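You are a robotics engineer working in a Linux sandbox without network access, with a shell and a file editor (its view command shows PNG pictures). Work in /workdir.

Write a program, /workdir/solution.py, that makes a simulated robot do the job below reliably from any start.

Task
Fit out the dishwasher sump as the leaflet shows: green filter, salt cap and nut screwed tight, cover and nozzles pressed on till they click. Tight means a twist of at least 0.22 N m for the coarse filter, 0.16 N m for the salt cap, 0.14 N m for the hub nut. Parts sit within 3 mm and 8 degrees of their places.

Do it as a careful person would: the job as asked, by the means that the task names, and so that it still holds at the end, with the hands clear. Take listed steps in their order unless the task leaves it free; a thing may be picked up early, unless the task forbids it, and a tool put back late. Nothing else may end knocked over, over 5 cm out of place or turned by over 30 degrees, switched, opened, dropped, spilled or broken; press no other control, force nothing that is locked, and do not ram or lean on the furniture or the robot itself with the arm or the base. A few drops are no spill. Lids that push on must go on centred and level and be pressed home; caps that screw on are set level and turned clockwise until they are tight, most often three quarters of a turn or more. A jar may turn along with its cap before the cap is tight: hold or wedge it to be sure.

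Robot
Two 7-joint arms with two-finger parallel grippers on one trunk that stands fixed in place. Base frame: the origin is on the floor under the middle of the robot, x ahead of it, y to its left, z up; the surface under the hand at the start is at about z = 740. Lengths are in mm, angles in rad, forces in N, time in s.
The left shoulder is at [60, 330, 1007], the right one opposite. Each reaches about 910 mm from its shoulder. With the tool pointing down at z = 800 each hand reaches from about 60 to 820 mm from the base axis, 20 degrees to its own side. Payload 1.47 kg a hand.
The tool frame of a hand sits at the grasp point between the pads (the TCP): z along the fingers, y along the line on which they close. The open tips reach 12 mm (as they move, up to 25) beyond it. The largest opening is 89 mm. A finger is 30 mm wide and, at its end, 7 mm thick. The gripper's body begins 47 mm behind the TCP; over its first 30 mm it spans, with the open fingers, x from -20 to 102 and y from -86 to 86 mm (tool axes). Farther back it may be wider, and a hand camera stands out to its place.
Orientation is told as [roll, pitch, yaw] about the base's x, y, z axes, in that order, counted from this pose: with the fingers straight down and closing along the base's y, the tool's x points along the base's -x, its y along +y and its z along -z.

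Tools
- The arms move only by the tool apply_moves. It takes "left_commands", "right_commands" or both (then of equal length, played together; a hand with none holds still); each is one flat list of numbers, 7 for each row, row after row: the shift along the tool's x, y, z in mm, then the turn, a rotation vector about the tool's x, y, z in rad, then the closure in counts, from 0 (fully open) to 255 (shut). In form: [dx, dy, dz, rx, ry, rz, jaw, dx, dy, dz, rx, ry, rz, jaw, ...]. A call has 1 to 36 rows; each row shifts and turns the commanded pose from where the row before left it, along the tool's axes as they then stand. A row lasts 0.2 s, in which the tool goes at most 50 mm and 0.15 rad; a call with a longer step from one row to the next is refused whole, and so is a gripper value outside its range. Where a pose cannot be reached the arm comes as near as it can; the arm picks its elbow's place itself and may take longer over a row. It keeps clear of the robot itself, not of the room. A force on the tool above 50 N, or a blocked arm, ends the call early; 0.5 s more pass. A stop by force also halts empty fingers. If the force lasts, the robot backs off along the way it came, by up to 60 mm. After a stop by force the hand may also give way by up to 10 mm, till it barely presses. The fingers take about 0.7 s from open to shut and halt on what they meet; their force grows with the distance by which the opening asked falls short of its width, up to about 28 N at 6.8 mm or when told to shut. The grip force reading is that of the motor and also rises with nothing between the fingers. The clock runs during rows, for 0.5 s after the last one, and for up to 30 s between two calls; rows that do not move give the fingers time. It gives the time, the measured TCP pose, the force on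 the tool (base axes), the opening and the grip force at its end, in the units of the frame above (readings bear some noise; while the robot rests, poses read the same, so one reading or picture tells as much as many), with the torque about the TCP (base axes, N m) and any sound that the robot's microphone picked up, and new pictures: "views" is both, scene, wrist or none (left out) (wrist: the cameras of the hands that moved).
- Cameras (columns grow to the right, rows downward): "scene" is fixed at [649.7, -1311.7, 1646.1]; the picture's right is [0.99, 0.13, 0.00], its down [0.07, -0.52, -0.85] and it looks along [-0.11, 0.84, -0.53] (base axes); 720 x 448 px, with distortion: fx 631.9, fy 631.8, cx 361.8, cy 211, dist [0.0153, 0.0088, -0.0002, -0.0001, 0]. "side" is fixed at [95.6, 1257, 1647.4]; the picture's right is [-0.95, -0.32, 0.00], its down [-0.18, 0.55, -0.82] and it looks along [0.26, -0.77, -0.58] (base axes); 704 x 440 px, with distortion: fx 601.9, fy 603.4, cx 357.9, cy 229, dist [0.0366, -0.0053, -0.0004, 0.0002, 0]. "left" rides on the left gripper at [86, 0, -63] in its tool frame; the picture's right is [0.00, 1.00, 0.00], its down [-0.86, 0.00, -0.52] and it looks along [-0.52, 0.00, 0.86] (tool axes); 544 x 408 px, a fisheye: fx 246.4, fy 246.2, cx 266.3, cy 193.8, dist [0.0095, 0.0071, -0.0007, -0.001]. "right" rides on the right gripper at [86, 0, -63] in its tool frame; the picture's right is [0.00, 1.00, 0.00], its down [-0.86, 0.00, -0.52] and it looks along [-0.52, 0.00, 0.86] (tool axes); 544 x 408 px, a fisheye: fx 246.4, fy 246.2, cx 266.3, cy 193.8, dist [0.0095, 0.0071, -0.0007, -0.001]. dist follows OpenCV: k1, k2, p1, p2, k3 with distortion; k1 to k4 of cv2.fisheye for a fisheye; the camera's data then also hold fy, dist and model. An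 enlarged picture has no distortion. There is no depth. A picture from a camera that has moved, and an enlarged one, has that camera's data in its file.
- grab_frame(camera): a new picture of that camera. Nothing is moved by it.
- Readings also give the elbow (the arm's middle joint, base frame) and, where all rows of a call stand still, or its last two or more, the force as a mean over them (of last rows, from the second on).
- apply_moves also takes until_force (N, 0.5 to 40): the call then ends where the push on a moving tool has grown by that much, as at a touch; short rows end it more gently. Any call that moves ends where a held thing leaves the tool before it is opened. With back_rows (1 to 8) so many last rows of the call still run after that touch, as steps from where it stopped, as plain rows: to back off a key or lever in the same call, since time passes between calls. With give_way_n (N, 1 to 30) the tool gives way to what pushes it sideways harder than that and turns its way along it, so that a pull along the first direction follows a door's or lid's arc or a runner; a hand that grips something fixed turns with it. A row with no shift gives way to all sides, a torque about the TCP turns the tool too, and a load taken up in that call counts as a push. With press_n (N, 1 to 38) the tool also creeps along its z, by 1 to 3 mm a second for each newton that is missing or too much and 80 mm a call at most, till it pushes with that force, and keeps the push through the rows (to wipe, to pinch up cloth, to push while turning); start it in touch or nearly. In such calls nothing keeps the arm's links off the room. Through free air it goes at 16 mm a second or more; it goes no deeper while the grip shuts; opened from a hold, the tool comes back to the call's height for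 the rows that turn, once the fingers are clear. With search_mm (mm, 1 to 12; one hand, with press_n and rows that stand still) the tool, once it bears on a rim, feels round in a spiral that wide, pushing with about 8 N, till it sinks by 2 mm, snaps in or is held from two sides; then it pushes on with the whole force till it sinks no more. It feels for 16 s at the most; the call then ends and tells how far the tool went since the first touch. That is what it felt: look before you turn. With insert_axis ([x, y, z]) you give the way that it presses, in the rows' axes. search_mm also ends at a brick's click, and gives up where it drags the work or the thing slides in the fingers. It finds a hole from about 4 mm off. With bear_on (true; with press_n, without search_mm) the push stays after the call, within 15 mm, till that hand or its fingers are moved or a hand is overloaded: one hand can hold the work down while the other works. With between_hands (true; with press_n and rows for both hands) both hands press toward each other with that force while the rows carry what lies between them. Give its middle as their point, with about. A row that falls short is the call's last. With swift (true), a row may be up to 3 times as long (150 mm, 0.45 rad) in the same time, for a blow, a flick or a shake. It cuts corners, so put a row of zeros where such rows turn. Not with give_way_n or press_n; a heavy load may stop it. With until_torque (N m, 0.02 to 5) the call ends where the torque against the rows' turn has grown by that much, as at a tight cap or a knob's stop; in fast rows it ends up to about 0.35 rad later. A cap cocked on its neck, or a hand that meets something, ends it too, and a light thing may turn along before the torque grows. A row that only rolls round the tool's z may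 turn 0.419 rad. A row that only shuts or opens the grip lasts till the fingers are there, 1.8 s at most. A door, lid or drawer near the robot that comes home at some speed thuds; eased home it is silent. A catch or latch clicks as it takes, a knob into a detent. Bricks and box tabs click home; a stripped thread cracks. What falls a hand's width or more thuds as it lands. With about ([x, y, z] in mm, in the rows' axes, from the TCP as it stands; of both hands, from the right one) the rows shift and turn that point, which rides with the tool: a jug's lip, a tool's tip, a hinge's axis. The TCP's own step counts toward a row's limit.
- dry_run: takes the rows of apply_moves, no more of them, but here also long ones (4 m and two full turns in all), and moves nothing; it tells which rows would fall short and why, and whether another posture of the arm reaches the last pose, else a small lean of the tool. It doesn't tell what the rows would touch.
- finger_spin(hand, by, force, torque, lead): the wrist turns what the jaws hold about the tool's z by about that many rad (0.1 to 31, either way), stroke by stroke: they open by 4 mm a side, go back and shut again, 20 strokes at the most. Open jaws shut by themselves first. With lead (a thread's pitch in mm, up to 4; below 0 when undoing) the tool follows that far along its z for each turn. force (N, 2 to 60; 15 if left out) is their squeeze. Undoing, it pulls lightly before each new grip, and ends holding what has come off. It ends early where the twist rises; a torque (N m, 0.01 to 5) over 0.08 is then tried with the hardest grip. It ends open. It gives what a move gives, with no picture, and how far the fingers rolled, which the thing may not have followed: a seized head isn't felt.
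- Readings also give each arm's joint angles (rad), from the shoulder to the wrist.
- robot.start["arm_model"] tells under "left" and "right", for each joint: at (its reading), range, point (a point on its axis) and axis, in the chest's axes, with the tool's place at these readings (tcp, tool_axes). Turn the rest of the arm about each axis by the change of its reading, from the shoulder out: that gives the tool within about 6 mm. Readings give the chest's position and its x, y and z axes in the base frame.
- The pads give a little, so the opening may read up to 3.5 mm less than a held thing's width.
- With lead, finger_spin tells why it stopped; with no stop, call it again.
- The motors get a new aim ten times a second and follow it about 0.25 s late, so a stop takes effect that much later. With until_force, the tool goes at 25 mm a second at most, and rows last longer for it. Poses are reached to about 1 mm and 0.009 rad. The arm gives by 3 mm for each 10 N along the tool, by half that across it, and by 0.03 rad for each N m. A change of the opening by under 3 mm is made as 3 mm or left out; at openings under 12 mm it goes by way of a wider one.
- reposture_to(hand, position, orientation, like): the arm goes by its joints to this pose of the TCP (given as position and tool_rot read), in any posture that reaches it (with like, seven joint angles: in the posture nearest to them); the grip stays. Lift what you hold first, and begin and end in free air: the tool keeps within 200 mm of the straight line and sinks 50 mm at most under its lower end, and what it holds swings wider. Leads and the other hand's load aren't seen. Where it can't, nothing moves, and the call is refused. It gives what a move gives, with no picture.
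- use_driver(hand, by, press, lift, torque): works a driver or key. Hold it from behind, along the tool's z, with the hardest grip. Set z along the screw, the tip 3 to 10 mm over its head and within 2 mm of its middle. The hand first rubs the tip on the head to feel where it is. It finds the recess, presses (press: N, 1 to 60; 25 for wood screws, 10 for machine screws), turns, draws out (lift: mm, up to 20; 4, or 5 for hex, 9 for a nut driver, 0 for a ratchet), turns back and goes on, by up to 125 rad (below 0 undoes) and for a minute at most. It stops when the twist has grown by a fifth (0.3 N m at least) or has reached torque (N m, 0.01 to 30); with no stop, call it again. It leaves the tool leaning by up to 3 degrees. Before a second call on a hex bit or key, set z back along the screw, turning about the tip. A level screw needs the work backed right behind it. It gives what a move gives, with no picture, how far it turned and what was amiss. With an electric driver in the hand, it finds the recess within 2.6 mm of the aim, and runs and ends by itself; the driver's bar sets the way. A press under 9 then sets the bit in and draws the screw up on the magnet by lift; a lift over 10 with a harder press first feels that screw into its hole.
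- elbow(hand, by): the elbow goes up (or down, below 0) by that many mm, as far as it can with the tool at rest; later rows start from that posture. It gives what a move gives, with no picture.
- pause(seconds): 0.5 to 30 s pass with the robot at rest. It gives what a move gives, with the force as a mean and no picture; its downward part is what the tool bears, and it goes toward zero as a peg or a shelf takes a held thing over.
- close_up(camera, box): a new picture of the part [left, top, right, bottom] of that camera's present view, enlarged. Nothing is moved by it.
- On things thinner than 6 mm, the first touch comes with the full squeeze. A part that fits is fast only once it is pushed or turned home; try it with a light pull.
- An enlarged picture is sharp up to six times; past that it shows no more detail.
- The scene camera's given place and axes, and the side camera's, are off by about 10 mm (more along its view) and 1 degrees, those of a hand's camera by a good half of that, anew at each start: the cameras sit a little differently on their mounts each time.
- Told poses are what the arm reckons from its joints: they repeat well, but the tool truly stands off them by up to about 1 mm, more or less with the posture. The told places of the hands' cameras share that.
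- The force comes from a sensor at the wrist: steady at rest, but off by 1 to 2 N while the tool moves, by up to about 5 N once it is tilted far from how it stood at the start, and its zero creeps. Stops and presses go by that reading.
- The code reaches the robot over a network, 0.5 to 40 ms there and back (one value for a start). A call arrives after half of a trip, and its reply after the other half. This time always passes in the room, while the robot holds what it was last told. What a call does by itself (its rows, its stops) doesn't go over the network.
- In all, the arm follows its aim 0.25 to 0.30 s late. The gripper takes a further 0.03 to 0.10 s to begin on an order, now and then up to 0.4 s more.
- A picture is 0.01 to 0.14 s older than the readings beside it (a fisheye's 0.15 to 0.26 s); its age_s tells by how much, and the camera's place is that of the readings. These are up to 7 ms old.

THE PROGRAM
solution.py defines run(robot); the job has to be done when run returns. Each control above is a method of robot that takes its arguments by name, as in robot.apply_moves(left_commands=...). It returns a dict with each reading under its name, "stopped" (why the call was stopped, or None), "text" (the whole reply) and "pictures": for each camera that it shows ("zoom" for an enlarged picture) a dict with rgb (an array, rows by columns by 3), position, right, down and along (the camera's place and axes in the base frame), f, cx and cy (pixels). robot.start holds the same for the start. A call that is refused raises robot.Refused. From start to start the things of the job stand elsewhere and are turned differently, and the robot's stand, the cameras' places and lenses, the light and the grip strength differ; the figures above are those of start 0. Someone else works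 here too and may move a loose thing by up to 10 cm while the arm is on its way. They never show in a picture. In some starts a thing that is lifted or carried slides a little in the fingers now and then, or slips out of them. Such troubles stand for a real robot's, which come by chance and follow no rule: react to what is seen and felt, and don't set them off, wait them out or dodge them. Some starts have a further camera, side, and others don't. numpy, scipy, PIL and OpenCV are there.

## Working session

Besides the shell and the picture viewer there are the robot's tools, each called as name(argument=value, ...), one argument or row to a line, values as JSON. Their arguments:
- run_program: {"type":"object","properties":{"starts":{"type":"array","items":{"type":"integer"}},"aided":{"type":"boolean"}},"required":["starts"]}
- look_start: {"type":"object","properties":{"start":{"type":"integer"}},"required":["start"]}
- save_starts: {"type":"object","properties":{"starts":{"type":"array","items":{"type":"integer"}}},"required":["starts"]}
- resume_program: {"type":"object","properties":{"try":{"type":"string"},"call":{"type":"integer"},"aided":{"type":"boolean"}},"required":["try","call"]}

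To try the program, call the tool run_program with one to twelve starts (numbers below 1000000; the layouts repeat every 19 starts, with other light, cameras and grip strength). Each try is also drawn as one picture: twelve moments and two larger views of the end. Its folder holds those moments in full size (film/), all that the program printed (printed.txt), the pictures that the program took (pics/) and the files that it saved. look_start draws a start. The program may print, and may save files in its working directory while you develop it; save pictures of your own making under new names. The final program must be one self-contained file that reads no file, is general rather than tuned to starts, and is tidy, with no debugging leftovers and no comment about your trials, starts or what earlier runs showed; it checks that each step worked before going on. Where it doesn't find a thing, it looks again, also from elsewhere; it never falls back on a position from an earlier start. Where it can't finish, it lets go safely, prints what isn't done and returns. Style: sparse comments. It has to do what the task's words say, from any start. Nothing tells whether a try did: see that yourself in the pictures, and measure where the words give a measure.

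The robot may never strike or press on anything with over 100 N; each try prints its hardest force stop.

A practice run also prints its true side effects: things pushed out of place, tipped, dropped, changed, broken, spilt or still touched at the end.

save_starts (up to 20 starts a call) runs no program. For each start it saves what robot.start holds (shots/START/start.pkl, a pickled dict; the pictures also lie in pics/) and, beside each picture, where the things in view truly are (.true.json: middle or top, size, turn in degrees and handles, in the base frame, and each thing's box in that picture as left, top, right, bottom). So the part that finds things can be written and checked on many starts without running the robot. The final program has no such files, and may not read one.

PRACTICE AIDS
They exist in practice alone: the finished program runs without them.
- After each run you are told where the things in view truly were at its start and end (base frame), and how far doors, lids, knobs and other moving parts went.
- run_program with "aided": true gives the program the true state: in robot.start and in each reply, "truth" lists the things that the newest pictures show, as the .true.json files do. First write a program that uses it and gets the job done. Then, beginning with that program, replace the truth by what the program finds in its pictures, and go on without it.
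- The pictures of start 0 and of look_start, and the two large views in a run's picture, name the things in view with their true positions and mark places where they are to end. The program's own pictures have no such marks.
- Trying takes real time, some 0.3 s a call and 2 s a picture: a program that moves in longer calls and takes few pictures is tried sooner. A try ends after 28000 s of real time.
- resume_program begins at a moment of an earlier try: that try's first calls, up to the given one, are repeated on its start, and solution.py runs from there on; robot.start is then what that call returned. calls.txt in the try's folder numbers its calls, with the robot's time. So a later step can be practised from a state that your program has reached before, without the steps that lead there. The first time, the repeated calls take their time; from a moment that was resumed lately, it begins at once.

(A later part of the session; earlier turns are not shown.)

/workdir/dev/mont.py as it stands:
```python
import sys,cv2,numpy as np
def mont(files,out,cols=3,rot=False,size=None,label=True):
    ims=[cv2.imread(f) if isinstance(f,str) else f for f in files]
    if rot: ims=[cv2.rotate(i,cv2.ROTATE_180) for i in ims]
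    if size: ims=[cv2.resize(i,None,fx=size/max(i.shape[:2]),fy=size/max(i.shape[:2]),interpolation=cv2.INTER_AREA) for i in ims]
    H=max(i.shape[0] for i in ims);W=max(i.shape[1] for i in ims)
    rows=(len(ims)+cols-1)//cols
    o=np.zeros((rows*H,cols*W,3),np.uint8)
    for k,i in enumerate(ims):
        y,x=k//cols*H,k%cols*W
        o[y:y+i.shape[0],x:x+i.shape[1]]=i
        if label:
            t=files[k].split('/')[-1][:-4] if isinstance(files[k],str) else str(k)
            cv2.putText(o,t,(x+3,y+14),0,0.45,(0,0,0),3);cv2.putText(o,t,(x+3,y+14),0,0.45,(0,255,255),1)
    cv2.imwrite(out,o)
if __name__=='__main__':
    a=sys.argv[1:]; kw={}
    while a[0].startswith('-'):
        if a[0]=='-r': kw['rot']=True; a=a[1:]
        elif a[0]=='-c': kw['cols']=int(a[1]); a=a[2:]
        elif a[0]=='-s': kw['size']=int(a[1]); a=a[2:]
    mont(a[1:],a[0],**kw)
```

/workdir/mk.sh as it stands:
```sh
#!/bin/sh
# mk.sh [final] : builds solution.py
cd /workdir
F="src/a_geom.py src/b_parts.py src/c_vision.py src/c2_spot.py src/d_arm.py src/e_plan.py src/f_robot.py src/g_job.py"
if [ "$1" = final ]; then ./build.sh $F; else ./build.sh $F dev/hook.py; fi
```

```bash
cd /workdir && sed -n 246,345p src/g_job.py
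```

```text
            if self.shift(part, settings):
                return
        gaps = {thing: np.linalg.norm(thing.pose(thing.kind.shape.points) - part.centre, axis=1).min() - part.kind.shape.radius
                for thing in self.others(part) if thing.kind in STEPS and not thing.base}
        for thing in sorted(gaps, key=gaps.get):
            if gaps[thing] < 70 and self.study(self.nearest(thing.centre), thing) and self.shift(thing):
                return
        if not self.drag(part):
            self.bumps.clear()
            raise Setback(f"no way was found to take the {part.kind.name}")

    def present(self, nozzle):
        """Turns the spray arm if that makes the nozzle's socket much easier to reach."""
        arm, costs = self.the(SPRAY_ARM), {}
        now = arm.place
        for by in (0, 0.3, -0.3, 0.6, -0.6, 0.9, -0.9, 1.2, -1.2):
            arm.place = now.spun(by)
            settings = self.settings(self.terrain(nozzle), nozzle)
            costs[by] = settings[0][1].cost + abs(by) + 2 * bool(by) if settings else np.inf
            if costs[0] < 3:
                break
        arm.place, by = now, min(costs, key=costs.get)
        if by:
            self.turn_arm(now.yaw + by, 0.1)

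    def take(self, part):
        """Gets the part into a hand that can fit it, by way of a free place if need be."""
        for _ in range(5):
            if part.kind in NOZZLES:
                self.present(part)
            if part.lost or not self.study(self.nearest(part.centre), part):
                self.search(part)
            terrain = self.terrain(part)
            settings = self.settings(terrain, part)
            if not settings:
                raise Setback(f"the place of the {part.kind.name} is out of reach")
            grasp = self.grasp(terrain, part.kind, part.pose, settings)
            if grasp:
                self.pick(part, grasp)
                self.check_grip(grasp.hand, (0.05, 0.7, 2) if lies(part.pose) else (1, 1, 0.3), 0.05)
                return grasp.hand
            self.dislodge(part, settings)
        raise Setback(f"the {part.kind.name} would not stay as it was put")

    def sight_sump(self, hand, point):
        sump = self.the(SUMP)
        view = self.look(hand, (point + sump.pose([0, 0, DECK])) / 2, 115, sump)
        pose, agreement = fit(SUMP.shape, sump.pose, [view], (2.5, 2) + FINE[:-2], doubt((3, 3, 0.4), (0.001, 0.001, 0.03)))
        if agreement < SEEN:
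            raise Setback("the sump is no longer where it was")
        sump.put(Pose(pose.p, turn(pose.yaw * Z)))

    def sight_arm(self, views, span):
        """Finds how the spray arm has turned, within `span`, and tipped on its hub."""
        arm, sump = self.the(SPRAY_ARM), self.the(SUMP)
        level = Pose(sump.pose(SPRAY_ARM.seat), turn(arm.pose.yaw * Z))
        fits = [fit(SPRAY_ARM.shape, level.spun(a), views, (3, 2) + FINE[:-2], doubt(0.5, (0.01, 0.01, 0.1)))
                for a in np.linspace(-span, span, 2 * int(span / 0.06) + 1)]
        pose, agreement = max(fits, key=lambda each: each[1])
        if agreement < SEEN:
            raise Setback("the spray arm was not seen")
        arm.put(pose, sump)

    def bring(self, hand, over):
        """Carries the load to this height over its place and measures the grip there. Gives its seat."""
        part = hand.load
        for _ in range(3):
            setting = self.setting(hand, self.terrain(part), part, hand.hold, 72)
            if not setting:
                break
            self.travel(hand, setting.tool + setting.lead + over * Z, setting.joints)
            if not self.check_grip(hand, *HELD[part.kind in NOZZLES]):
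                return setting.part
        raise Setback(f"the {part.kind.name} can't be fitted with this grip")

    def insert(self, hand):
        """Lowers the load onto its place on the sump, feeling round it if need be, and lets go."""
        part, kind, sump = hand.load, hand.load.kind, self.the(SUMP)
        entry = kind.entry - (kind.thread[0] * kind.thread[1] if kind.thread else 0)
        seat = sump.pose.inv() @ self.bring(hand, entry - 8)
        self.sight_sump(hand, sump.pose(seat.p))
        goal, clicks = sump.pose @ seat @ hand.hold.tool, hand.clicks
        hand.go(goal + (entry + 8) * Z, pace=10)
        hand.tare()
        for nudge in NUDGES[:1 if kind.clicks else None]:
            hand.move(goal + (nudge + (entry + 4) * Z), 10)
            hand.sink(goal.p[2], 21 if kind.clicks else 5)
            hand.ease_off()
            if hand.pose.p[2] - goal.p[2] < (8.5 if kind.clicks else np.clip(entry - 3, 3.5, 6)):
                break
        else:
            raise Setback(f"the {kind.name} did not go onto its place")
        part.fast = kind.clicks and hand.clicks > clicks
        self.let_go(hand, sump)
        part.put(sump.pose @ seat, sump)

    def plug(self, hand):
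        """Slides the held nozzle into its socket, which gives way if it is met head on, and presses it in."""
        part, arm = hand.load, self.the(SPRAY_ARM)
        planned = self.bring(hand, 0)
```

```bash
cd /workdir && echo '{}' > dev/config.json && ./mk.sh final && cp solution.py keep/final_071.py && rm -rf keep/src_071 && cp -r src keep/src_071 && grep -nE "open\(|pickle|json|imwrite|imread|truth|/workdir|TODO|debug|start [0-9]|trial|run [0-9]" solution.py; grep -n "import " solution.py; grep -c "#" solution.py; python3 -m pyflakes solution.py 2>&1 | head; grep -n "#" solution.py | cut -c1-170
```

```text
2075 solution.py
1:import collections
2:import contextlib
3:import copy
4:import functools
5:import itertools
7:import cv2
8:import numpy as np
9:from scipy import ndimage
10:from scipy.spatial.transform import Rotation
12
python3.13: No module named pyflakes
17:# ---------------------------------------------------------------- geometry
226:# ---------------------------------------------------------------- the things, in mm from each one's underside
327:# ---------------------------------------------------------------- fitting shapes to pictures
329:# ln(green / red), ln(green / blue) and their spread
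334:# search widths of a fine fit in mm; the agreement of a thing that is seen; the scores of a likely and of a sure find
501:# ---------------------------------------------------------------- finding things
660:# ---------------------------------------------------------------- arms, grippers and their cameras
984:# ---------------------------------------------------------------- planning
1181:# ---------------------------------------------------------------- getting about and looking round
1448:# ---------------------------------------------------------------- the job
1450:# where round its place a part is tried, in turn
1453:# how far a carried part, or a nozzle, is likely to have moved along and about the tool's axes
```

run_program(
  starts=[203,206,207,208,209,210,211,212],
)

```text
start 203: the program ran to its end; ended at 1873 s after 1413 calls; force stops 0; side effects: none; picture: runs/071_start203/film.png
truly, at the start (base frame, mm): dishwasher sump middle [600.0, -16.0, 805.0], turned 14.0 degrees; pump impeller middle [465.0, 155.0, 750.0], turned 134.0 degrees; check valve middle [665.0, 307.0, 762.0], turned 123.0 degrees; sieve plate middle [754.0, 489.0, 759.0], turned 28.0 degrees; fine filter middle [604.0, 533.0, 774.0], turned 160.0 degrees; bearing ring middle [610.0, -305.0, 757.0], turned -90.0 degrees; spare spray arm middle [547.0, -459.0, 754.0], turned 166.0 degrees; pump cover middle [641.0, 179.0, 752.0], turned 52.0 degrees; coarse filter middle [613.0, 372.0, 778.0], turned -92.0 degrees; salt cap middle [482.0, 390.0, 757.0], turned -124.0 degrees; hub nut middle [697.0, -225.0, 756.0], turned 108.0 degrees; orange nozzle middle [623.0, -256.0, 757.0], turned -25.0 degrees; teal nozzle middle [483.0, -190.0, 757.0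], turned -155.0 degrees; teal nozzle middle [519.0, -362.0, 757.0], turned 50.0 degrees; teal nozzle middle [637.0, -365.0, 757.0], turned 137.0 degrees; teal nozzle middle [428.0, 40.0, 749.0], turned 83.0 degrees
truly, at the end (base frame, mm): dishwasher sump middle [600.0, -15.0, 805.0], turned 14.0 degrees; pump impeller middle [646.0, -48.0, 810.0], turned 109.0 degrees; check valve middle [700.0, -34.0, 804.0], turned 105.0 degrees; sieve plate middle [550.0, -42.0, 809.0], turned 14.0 degrees; fine filter middle [550.0, -41.0, 784.0], turned 99.0 degrees; bearing ring middle [585.0, 43.0, 842.0], turned -58.0 degrees; spare spray arm middle [585.0, 43.0, 853.0], turned -165.0 degrees; pump cover middle [646.0, -48.0, 813.0], turned 35.0 degrees; coarse filter middle [550.0, -41.0, 804.0], turned 15.0 degrees; salt cap middle [666.0, 57.0, 809.0], turned 58.0 degrees; hub nut middle [585.0, 43.0, 870.0], turned -40.0 degrees; orange nozzle middle [454.0, 8.0, 863.0], turned 74.0 degrees; teal nozzle middle [532.0, 29.0, 863.0], turned 132.0 degrees; teal nozzle middle [677.0, 67.0, 863.0], turned 69.0 degrees; teal nozzle middle [493.0, 18.0, 863.0], turned -98.0 degrees; teal nozzle middle [638.0, 56.0, 863.0], turned 92.0 degrees
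The salt cap is tight at 0.25 N m.
The coarse filter is tight at 0.41 N m.
The hub nut is tight at 0.25 N m.

start 206: the program ran to its end; ended at 1608 s after 1260 calls; force stops 0; side effects: none; picture: runs/071_start206/film.png
truly, at the start (base frame, mm): dishwasher sump middle [589.0, -73.0, 805.0], turned -112.0 degrees; pump impeller middle [647.0, 227.0, 758.0], turned 93.0 degrees; check valve middle [738.0, 162.0, 754.0], turned -77.0 degrees; sieve plate middle [567.0, 407.0, 756.0], turned -161.0 degrees; fine filter middle [399.0, 411.0, 775.0], turned -85.0 degrees; bearing ring middle [576.0, -421.0, 757.0], turned -92.0 degrees; spare spray arm middle [563.0, -510.0, 756.0], turned -2.0 degrees; pump cover middle [409.0, 228.0, 760.0], turned -48.0 degrees; coarse filter middle [557.0, 247.0, 778.0], turned 64.0 degrees; salt cap middle [390.0, -62.0, 749.0], turned -41.0 degrees; hub nut middle [399.0, -417.0, 754.0], turned -78.0 degrees; orange nozzle middle [388.0, -379.0, 749.0], turned -115.0 degrees; teal nozzle middle [472.0, -256.0, 749.0], turned -112.0 degrees; teal nozzle middle [561.0, -261.0, 749.0], turned -160.0 degrees; teal nozzle middle [406.0, -181.0, 749.0], turned 84.0 degrees; teal nozzle middle [467.0, -587.0, 749.0], turned -41.0 degrees
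truly, at the end (base frame, mm): dishwasher sump middle [589.0, -74.0, 805.0], turned -112.0 degrees; pump impeller middle [536.0, -91.0, 810.0], turned 61.0 degrees; check valve middle [515.0, -143.0, 804.0], turned -108.0 degrees; sieve plate middle [596.0, -18.0, 809.0], turned -112.0 degrees; fine filter middle [596.0, -18.0, 784.0], turned 159.0 degrees; bearing ring middle [645.0, -95.0, 842.0], turned -56.0 degrees; spare spray arm middle [645.0, -96.0, 853.0], turned 68.0 degrees; pump cover middle [535.0, -91.0, 813.0], turned -72.0 degrees; coarse filter middle [597.0, -18.0, 804.0], turned 68.0 degrees; salt cap middle [609.0, -170.0, 809.0], turned 142.0 degrees; hub nut middle [644.0, -96.0, 870.0], turned 116.0 degrees; orange nozzle middle [595.0, -221.0, 863.0], turned -43.0 degrees; teal nozzle middle [665.0, -45.0, 863.0], turned 151.0 degrees; teal nozzle middle [624.0, -147.0, 863.0], turned 173.0 degrees; teal nozzle middle [680.0, -8.0, 863.0], turned 142.0 degrees; teal nozzle middle [610.0, -184.0, 863.0], turned 72.0 degrees
The salt cap is tight at 0.28 N m.
The coarse filter is tight at 0.46 N m.
The hub nut is tight at 0.24 N m.

start 207: the program ran to its end; ended at 1699 s after 1344 calls; force stops 0; side effects: none; picture: runs/071_start207/film.png
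truly, at the start (base frame, mm): dishwasher sump middle [560.0, -29.0, 805.0], turned -91.0 degrees; pump impeller middle [610.0, 479.0, 750.0], turned -154.0 degrees; check valve middle [712.0, -49.0, 754.0], turned -129.0 degrees; sieve plate middle [766.0, 266.0, 754.0], turned -159.0 degrees; fine filter middle [456.0, 178.0, 778.0], turned 121.0 degrees; bearing ring middle [573.0, -359.0, 757.0], turned -88.0 degrees; spare spray arm middle [622.0, -488.0, 756.0], turned 178.0 degrees; pump cover middle [576.0, 159.0, 760.0], turned 95.0 degrees; coarse filter middle [546.0, 246.0, 778.0], turned -88.0 degrees; salt cap middle [593.0, 387.0, 756.0], turned 151.0 degrees; hub nut middle [651.0, -380.0, 756.0], turned -30.0 degrees; orange nozzle middle [684.0, -292.0, 757.0], turned -19.0 degrees; teal nozzle middle [694.0, -122.0, 749.0], turned 58.0 degrees; teal nozzle middle [414.0, -226.0, 749.0], turned 10.0 degrees; teal nozzle middle [422.0, -91.0, 749.0], turned 76.0 degrees; teal nozzle middle [460.0, -402.0, 757.0], turned -57.0 degrees
truly, at the end (base frame, mm): dishwasher sump middle [560.0, -25.0, 805.0], turned -89.0 degrees; pump impeller middle [518.0, -61.0, 810.0], turned 148.0 degrees; check valve middle [518.0, -117.0, 804.0], turned -114.0 degrees; sieve plate middle [546.0, 30.0, 809.0], turned 91.0 degrees; fine filter middle [546.0, 30.0, 784.0], turned 112.0 degrees; bearing ring middle [620.0, -24.0, 842.0], turned -56.0 degrees; spare spray arm middle [620.0, -24.0, 853.0], turned -89.0 degrees; pump cover middle [518.0, -61.0, 813.0], turned 76.0 degrees; coarse filter middle [547.0, 30.0, 804.0], turned -90.0 degrees; salt cap middle [615.0, -106.0, 809.0], turned -160.0 degrees; hub nut middle [620.0, -24.0, 870.0], turned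 169.0 degrees; orange nozzle middle [619.0, 111.0, 863.0], turned 152.0 degrees; teal nozzle middle [620.0, 31.0, 863.0], turned 161.0 degrees; teal nozzle middle [619.0, 71.0, 863.0], turned 165.0 degrees; teal nozzle middle [621.0, -119.0, 863.0], turned -179.0 degrees; teal nozzle middle [621.0, -79.0, 863.0], turned 171.0 degrees
The salt cap is tight at 0.25 N m.
The coarse filter is tight at 0.47 N m.
Setback: the hub nut is no longer where it was.
The hub nut is tight at 0.32 N m.

start 208: the program ran to its end; ended at 1737 s after 1457 calls; force stops 0; side effects: none; picture: runs/071_start208/film.png
truly, at the start (base frame, mm): dishwasher sump middle [598.0, -8.0, 805.0], turned 89.0 degrees; pump impeller middle [418.0, 249.0, 758.0], turned -14.0 degrees; check valve middle [348.0, 119.0, 754.0], turned -82.0 degrees; sieve plate middle [620.0, 384.0, 760.0], turned -115.0 degrees; fine filter middle [466.0, 425.0, 775.0], turned -101.0 degrees; bearing ring middle [573.0, -345.0, 757.0], turned -90.0 degrees; spare spray arm middle [563.0, -435.0, 756.0], turned 0.0 degrees; pump cover middle [762.0, 201.0, 752.0], turned 154.0 degrees; coarse filter middle [492.0, 308.0, 778.0], turned 30.0 degrees; salt cap middle [426.0, 11.0, 749.0], turned 146.0 degrees; hub nut middle [522.0, -564.0, 748.0], turned -63.0 degrees; orange nozzle middle [692.0, -160.0, 749.0], turned -1.0 degrees; teal nozzle middle [380.0, -70.0, 749.0], turned -61.0 degrees; teal nozzle middle [499.0, -175.0, 749.0], turned 116.0 degrees; teal nozzle middle [530.0, -509.0, 749.0], turned -145.0 degrees; teal nozzle middle [636.0, -357.0, 757.0], turned -64.0 degrees
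truly, at the end (base frame, mm): dishwasher sump middle [598.0, -8.0, 805.0], turned 89.0 degrees; pump impeller middle [642.0, 27.0, 810.0], turned -23.0 degrees; check valve middle [642.0, 83.0, 804.0], turned -71.0 degrees; sieve plate middle [611.0, -64.0, 809.0], turned -91.0 degrees; fine filter middle [611.0, -64.0, 784.0], turned 146.0 degrees; bearing ring middle [538.0, -7.0, 842.0], turned -39.0 degrees; spare spray arm middle [538.0, -8.0, 853.0], turned 90.0 degrees; pump cover middle [642.0, 27.0, 813.0], turned 137.0 degrees; coarse filter middle [611.0, -64.0, 804.0], turned 88.0 degrees; salt cap middle [545.0, 74.0, 809.0], turned -11.0 degrees; hub nut middle [538.0, -8.0, 870.0], turned -180.0 degrees; orange nozzle middle [538.0, 127.0, 863.0], turned 177.0 degrees; teal nozzle middle [538.0, -63.0, 863.0], turned 171.0 degrees; teal nozzle middle [538.0, -102.0, 863.0], turned -114.0 degrees; teal nozzle middle [538.0, 87.0, 863.0], turned 28.0 degrees; teal nozzle middle [538.0, 47.0, 863.0], turned 149.0 degrees
The salt cap is tight at 0.25 N m.
The coarse filter is tight at 0.56 N m.
The hub nut is tight at 0.28 N m.
Setback: the teal nozzle does not sit on its place.

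start 209: the program ran to its end; ended at 1582 s after 1275 calls; force stops 0; side effects: none; picture: runs/071_start209/film.png
truly, at the start (base frame, mm): dishwasher sump middle [515.0, 110.0, 805.0], turned -90.0 degrees; pump impeller middle [676.0, 383.0, 758.0], turned 147.0 degrees; check valve middle [649.0, 221.0, 754.0], turned 51.0 degrees; sieve plate middle [626.0, 493.0, 764.0], turned -82.0 degrees; fine filter middle [508.0, 548.0, 778.0], turned -13.0 degrees; bearing ring middle [524.0, -235.0, 757.0], turned -94.0 degrees; spare spray arm middle [539.0, -348.0, 756.0], turned 16.0 degrees; pump cover middle [529.0, 288.0, 757.0], turned 19.0 degrees; coarse filter middle [499.0, 429.0, 778.0], turned -89.0 degrees; salt cap middle [351.0, 430.0, 756.0], turned 144.0 degrees; hub nut middle [650.0, -142.0, 756.0], turned -112.0 degrees; orange nozzle middle [352.0, -96.0, 749.0], turned 29.0 degrees; teal nozzle middle [444.0, -60.0, 749.0], turned 103.0 degrees; teal nozzle middle [526.0, -45.0, 749.0], turned -3.0 degrees; teal nozzle middle [498.0, -159.0, 757.0], turned -150.0 degrees; teal nozzle middle [378.0, -37.0, 749.0], turned 153.0 degrees
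truly, at the end (base frame, mm): dishwasher sump middle [515.0, 111.0, 805.0], turned -90.0 degrees; pump impeller middle [472.0, 74.0, 810.0], turned 111.0 degrees; check valve middle [472.0, 19.0, 804.0], turned 26.0 degrees; sieve plate middle [501.0, 165.0, 809.0], turned -90.0 degrees; fine filter middle [502.0, 165.0, 784.0], turned -57.0 degrees; bearing ring middle [575.0, 111.0, 842.0], turned -67.0 degrees; spare spray arm middle [575.0, 110.0, 853.0], turned 90.0 degrees; pump cover middle [472.0, 75.0, 813.0], turned 11.0 degrees; coarse filter middle [502.0, 166.0, 804.0], turned -92.0 degrees; salt cap middle [569.0, 29.0, 809.0], turned -89.0 degrees; hub nut middle [575.0, 111.0, 870.0], turned 99.0 degrees; orange nozzle middle [575.0, -24.0, 863.0], turned -125.0 degrees; teal nozzle middle [575.0, 205.0, 863.0], turned -177.0 degrees; teal nozzle middle [575.0, 165.0, 863.0], turned 166.0 degrees; teal nozzle middle [575.0, 16.0, 863.0], turned -131.0 degrees; teal nozzle middle [575.0, 55.0, 863.0], turned -167.0 degrees
The salt cap is tight at 0.25 N m.
The coarse filter is tight at 0.62 N m.
The hub nut is tight at 0.24 N m.

start 210: the program ran to its end; ended at 1680 s after 1354 calls; force stops 0; side effects: none; picture: runs/071_start210/film.png
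truly, at the start (base frame, mm): dishwasher sump middle [488.0, 20.0, 805.0], turned -91.0 degrees; pump impeller middle [498.0, 473.0, 750.0], turned 22.0 degrees; check valve middle [316.0, 219.0, 754.0], turned -4.0 degrees; sieve plate middle [716.0, 309.0, 754.0], turned 23.0 degrees; fine filter middle [394.0, 247.0, 778.0], turned 5.0 degrees; bearing ring middle [510.0, -305.0, 757.0], turned -90.0 degrees; spare spray arm middle [529.0, -436.0, 756.0], turned 169.0 degrees; pump cover middle [589.0, 206.0, 760.0], turned 10.0 degrees; coarse filter middle [494.0, 294.0, 778.0], turned -87.0 degrees; salt cap middle [388.0, 395.0, 757.0], turned 161.0 degrees; hub nut middle [312.0, -202.0, 748.0], turned -100.0 degrees; orange nozzle middle [312.0, -133.0, 749.0], turned -83.0 degrees; teal nozzle middle [433.0, -150.0, 749.0], turned 131.0 degrees; teal nozzle middle [650.0, -90.0, 749.0], turned -58.0 degrees; teal nozzle middle [596.0, -200.0, 757.0], turned -145.0 degrees; teal nozzle middle [453.0, -190.0, 757.0], turned -99.0 degrees
truly, at the end (base frame, mm): dishwasher sump middle [489.0, 20.0, 805.0], turned -91.0 degrees; pump impeller middle [445.0, -15.0, 810.0], turned -38.0 degrees; check valve middle [443.0, -71.0, 804.0], turned -30.0 degrees; sieve plate middle [477.0, 75.0, 809.0], turned -91.0 degrees; fine filter middle [477.0, 75.0, 784.0], turned -10.0 degrees; bearing ring middle [549.0, 19.0, 842.0], turned -60.0 degrees; spare spray arm middle [548.0, 19.0, 853.0], turned -91.0 degrees; pump cover middle [445.0, -15.0, 813.0], turned -20.0 degrees; coarse filter middle [477.0, 75.0, 804.0], turned -91.0 degrees; salt cap middle [541.0, -63.0, 809.0], turned -86.0 degrees; hub nut middle [549.0, 19.0, 870.0], turned 115.0 degrees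; orange nozzle middle [551.0, 154.0, 863.0], turned 91.0 degrees; teal nozzle middle [546.0, -76.0, 863.0], turned -122.0 degrees; teal nozzle middle [550.0, 74.0, 863.0], turned 147.0 degrees; teal nozzle middle [551.0, 114.0, 863.0], turned -149.0 degrees; teal nozzle middle [547.0, -36.0, 863.0], turned -140.0 degrees
The salt cap is tight at 0.25 N m.
The coarse filter is tight at 0.44 N m.
The hub nut is tight at 0.33 N m.

start 211: the program ran to its end; ended at 2188 s after 1478 calls; force stops 0; side effects: none; picture: runs/071_start211/film.png
truly, at the start (base frame, mm): dishwasher sump middle [502.0, 75.0, 805.0], turned -95.0 degrees; pump impeller middle [325.0, 299.0, 754.0], turned 98.0 degrees; check valve middle [519.0, 244.0, 751.0], turned -120.0 degrees; sieve plate middle [656.0, 440.0, 761.0], turned -40.0 degrees; fine filter middle [437.0, 527.0, 778.0], turned 109.0 degrees; bearing ring middle [527.0, -281.0, 757.0], turned -92.0 degrees; spare spray arm middle [585.0, -438.0, 753.0], turned 169.0 degrees; pump cover middle [655.0, 287.0, 760.0], turned -167.0 degrees; coarse filter middle [483.0, 396.0, 778.0], turned -93.0 degrees; salt cap middle [357.0, 437.0, 757.0], turned -37.0 degrees; hub nut middle [346.0, 25.0, 748.0], turned 36.0 degrees; orange nozzle middle [577.0, -104.0, 749.0], turned -76.0 degrees; teal nozzle middle [319.0, -375.0, 749.0], turned 102.0 degrees; teal nozzle middle [505.0, -209.0, 757.0], turned -102.0 degrees; teal nozzle middle [595.0, -304.0, 757.0], turned -7.0 degrees; teal nozzle middle [585.0, -221.0, 757.0], turned -125.0 degrees
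truly, at the end (base frame, mm): dishwasher sump middle [502.0, 75.0, 805.0], turned -94.0 degrees; pump impeller middle [456.0, 42.0, 810.0], turned 58.0 degrees; check valve middle [452.0, -13.0, 804.0], turned -147.0 degrees; sieve plate middle [493.0, 131.0, 809.0], turned -94.0 degrees; fine filter middle [493.0, 131.0, 784.0], turned 60.0 degrees; bearing ring middle [561.0, 71.0, 842.0], turned -101.0 degrees; spare spray arm middle [561.0, 71.0, 853.0], turned 130.0 degrees; pump cover middle [456.0, 43.0, 813.0], turned 161.0 degrees; coarse filter middle [493.0, 131.0, 804.0], turned -95.0 degrees; salt cap middle [549.0, -11.0, 809.0], turned 66.0 degrees; hub nut middle [562.0, 70.0, 870.0], turned -122.0 degrees; orange nozzle middle [458.0, -44.0, 751.0], turned -51.0 degrees; teal nozzle middle [622.0, -2.0, 863.0], turned 151.0 degrees; teal nozzle middle [526.0, 113.0, 863.0], turned -150.0 degrees; teal nozzle middle [500.0, 143.0, 863.0], turned -161.0 degrees; teal nozzle middle [596.0, 29.0, 863.0], turned -88.0 degrees
The salt cap is tight at 0.23 N m.
The coarse filter is tight at 0.42 N m.
Setback: the bearing ring slipped in the fingers.
Setback: the bearing ring slipped from the fingers.
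The hub nut is tight at 0.32 N m.
Setback: the orange nozzle slipped from the fingers.
Setback: no way was found to take the orange nozzle.
Setback: no way was found to take the orange nozzle.
Setback: no way was found to take the orange nozzle.
Setback: no way was found to take the orange nozzle.
Setback: no way was found to take the orange nozzle.
Setback: no way was found to take the orange nozzle.
Setback: no way was found to take the orange nozzle.
Gave up: no way was found to take the orange nozzle. Not done: orange nozzle, orange nozzle.

start 212: the program ran to its end; ended at 1698 s after 1373 calls; force stops 0; side effects: none; picture: runs/071_start212/film.png
truly, at the start (base frame, mm): dishwasher sump middle [480.0, 80.0, 805.0], turned -89.0 degrees; pump impeller middle [312.0, 81.0, 750.0], turned 27.0 degrees; check valve middle [264.0, 424.0, 751.0], turned 103.0 degrees; sieve plate middle [555.0, 519.0, 757.0], turned 163.0 degrees; fine filter middle [423.0, 530.0, 774.0], turned 32.0 degrees; bearing ring middle [460.0, -255.0, 757.0], turned -90.0 degrees; spare spray arm middle [455.0, -412.0, 755.0], turned -42.0 degrees; pump cover middle [312.0, 294.0, 760.0], turned 70.0 degrees; coarse filter middle [481.0, 332.0, 778.0], turned -167.0 degrees; salt cap middle [308.0, 182.0, 749.0], turned -163.0 degrees; hub nut middle [466.0, -95.0, 748.0], turned -76.0 degrees; orange nozzle middle [315.0, -136.0, 757.0], turned -107.0 degrees; teal nozzle middle [282.0, -33.0, 749.0], turned 29.0 degrees; teal nozzle middle [592.0, -49.0, 749.0], turned 86.0 degrees; teal nozzle middle [315.0, 18.0, 749.0], turned -29.0 degrees; teal nozzle middle [509.0, -224.0, 757.0], turned -168.0 degrees
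truly, at the end (base frame, mm): dishwasher sump middle [480.0, 79.0, 805.0], turned -89.0 degrees; pump impeller middle [438.0, 43.0, 810.0], turned 35.0 degrees; check valve middle [439.0, -13.0, 804.0], turned 175.0 degrees; sieve plate middle [466.0, 134.0, 809.0], turned -89.0 degrees; fine filter middle [466.0, 134.0, 784.0], turned -49.0 degrees; bearing ring middle [541.0, 80.0, 842.0], turned -59.0 degrees; spare spray arm middle [540.0, 80.0, 853.0], turned 91.0 degrees; pump cover middle [438.0, 43.0, 813.0], turned 44.0 degrees; coarse filter middle [466.0, 134.0, 804.0], turned -89.0 degrees; salt cap middle [535.0, -2.0, 809.0], turned -55.0 degrees; hub nut middle [540.0, 80.0, 870.0], turned -121.0 degrees; orange nozzle middle [538.0, 215.0, 863.0], turned 55.0 degrees; teal nozzle middle [539.0, 135.0, 863.0], turned 176.0 degrees; teal nozzle middle [539.0, 175.0, 863.0], turned 52.0 degrees; teal nozzle middle [541.0, 25.0, 863.0], turned -165.0 degrees; teal nozzle middle [542.0, -15.0, 863.0], turned -163.0 degrees
The salt cap is tight at 0.29 N m.
Setback: the sieve plate is no longer where it was.
The coarse filter is tight at 0.44 N m.
The hub nut is tight at 0.25 N m.
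```

```bash
cd /workdir && ls runs/071_start211 runs/071_start211/film; ls runs/071_start211/pics | wc -l; ls runs/071_start211/pics | tail -30; tail -150 runs/071_start211/calls.txt | cut -c1-120 | head -60
```

```text
runs/071_start211:
calls.txt
film
film.png
pics
printed.txt
solution.py

runs/071_start211/film:
00_0s.png
01_47s.png
02_103s.png
03_197s.png
04_316s.png
05_488s.png
06_782s.png
07_963s.png
08_1194s.png
09_1473s.png
10_1817s.png
11_2188s.png
488
855_zoom.json
855_zoom.png
856_zoom.json
856_zoom.png
864_zoom.json
864_zoom.png
915_zoom.json
915_zoom.png
916_zoom.json
916_zoom.png
921_zoom.json
921_zoom.png
924_zoom.json
924_zoom.png
931_zoom.json
931_zoom.png
935_zoom.json
935_zoom.png
941_zoom.json
941_zoom.png
942_zoom.json
942_zoom.png
945_zoom.json
945_zoom.png
986_zoom.json
986_zoom.png
990_zoom.json
990_zoom.png
993_zoom.json
993_zoom.png
1329 1843.2 s pause
1330 1843.2 s close_up
1331 1853.2 s reposture_to
1332 1856.5 s reposture_to
1333 1859.3 s reposture_to
1334 1862.0 s reposture_to
1335 1863.1 s pause
1336 1863.2 s close_up
1337 1867.1 s reposture_to
1338 1868.2 s pause
1339 1868.2 s close_up
1340 1877.1 s reposture_to
1341 1878.2 s pause
1342 1878.2 s close_up
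1343 1880.7 s reposture_to
1344 1881.8 s pause
1345 1881.8 s close_up
1346 1885.8 s reposture_to
1347 1888.2 s reposture_to
1348 1891.3 s reposture_to
1349 1893.9 s reposture_to
1350 1895.0 s pause
1351 1895.0 s close_up
1352 1897.9 s reposture_to
1353 1898.9 s apply_moves
1354 1900.0 s pause
1355 1900.0 s close_up
1356 1907.9 s apply_moves
1357 1911.2 s reposture_to
1358 1915.3 s reposture_to
1359 1918.9 s reposture_to
1360 1922.2 s reposture_to
1361 1923.3 s pause
1362 1923.3 s close_up
1363 1929.3 s reposture_to
1364 1930.4 s pause
1365 1930.4 s close_up
1366 1938.0 s reposture_to
1367 1939.1 s pause
1368 1939.2 s close_up
1369 1943.8 s reposture_to
1370 1945.0 s pause
1371 1945.0 s close_up
1372 1949.6 s reposture_to
1373 1952.5 s reposture_to
1374 1955.6 s reposture_to
1375 1958.3 s reposture_to
1376 1959.4 s pause
1377 1959.4 s close_up
1378 1962.1 s reposture_to
1379 1963.3 s pause
1380 1963.3 s close_up
1381 1973.6 s reposture_to
1382 1977.5 s reposture_to
1383 1979.5 s reposture_to
1384 1981.1 s reposture_to
1385 1982.2 s pause
1386 1982.2 s close_up
1387 1984.9 s reposture_to
1388 1986.0 s pause
```

View /workdir/runs/071_start211/film.png

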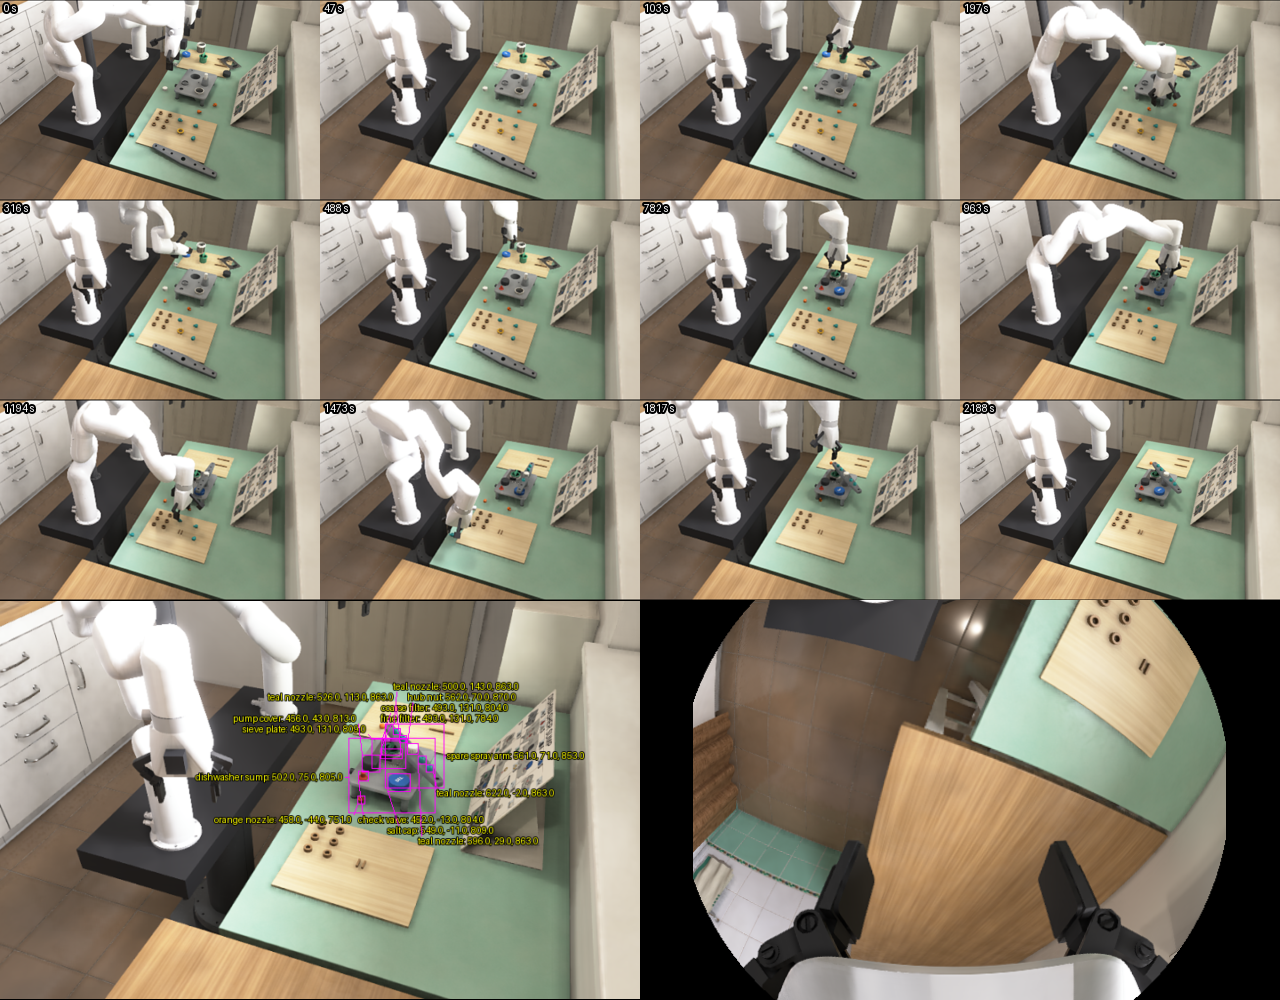

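```bash
cd /workdir && cd runs/071_start211 && ls pics/*.png | sed 's/pics\///; s/_zoom.png//' | sort -n | tail -75 | tr '\n' ' '; cd /workdir; ./py dev/mont.py -c 6 -s 210 /tmp/m211.png $(ls runs/071_start211/pics/*_zoom.png | awk -F/ '{n=$NF; sub(/_zoom.png/,"",n); print n, $0}' | sort -n | tail -66 | head -42 | cut -d' ' -f2)
```

```text
1105 1146 1151 1154 1162 1174 1177 1184 1189 1195 1196 1199 1239 1243 1248 1251 1254 1258 1263 1270 1280 1283 1291 1294 1298 1303 1309 1312 1324 1327 1334 1339 1348 1363 1367 1374 1377 1381 1384 1391 1395 1401 1404 1407 1410 1416 1420 1428 1431 1434 1437 1443 1446 1452 1455 1458 1461 1469 1474 1480 1483 1486 1489 1495 1500 1507 1510 1513 1516 1524 1529 1535 1538 1541 1544 
```

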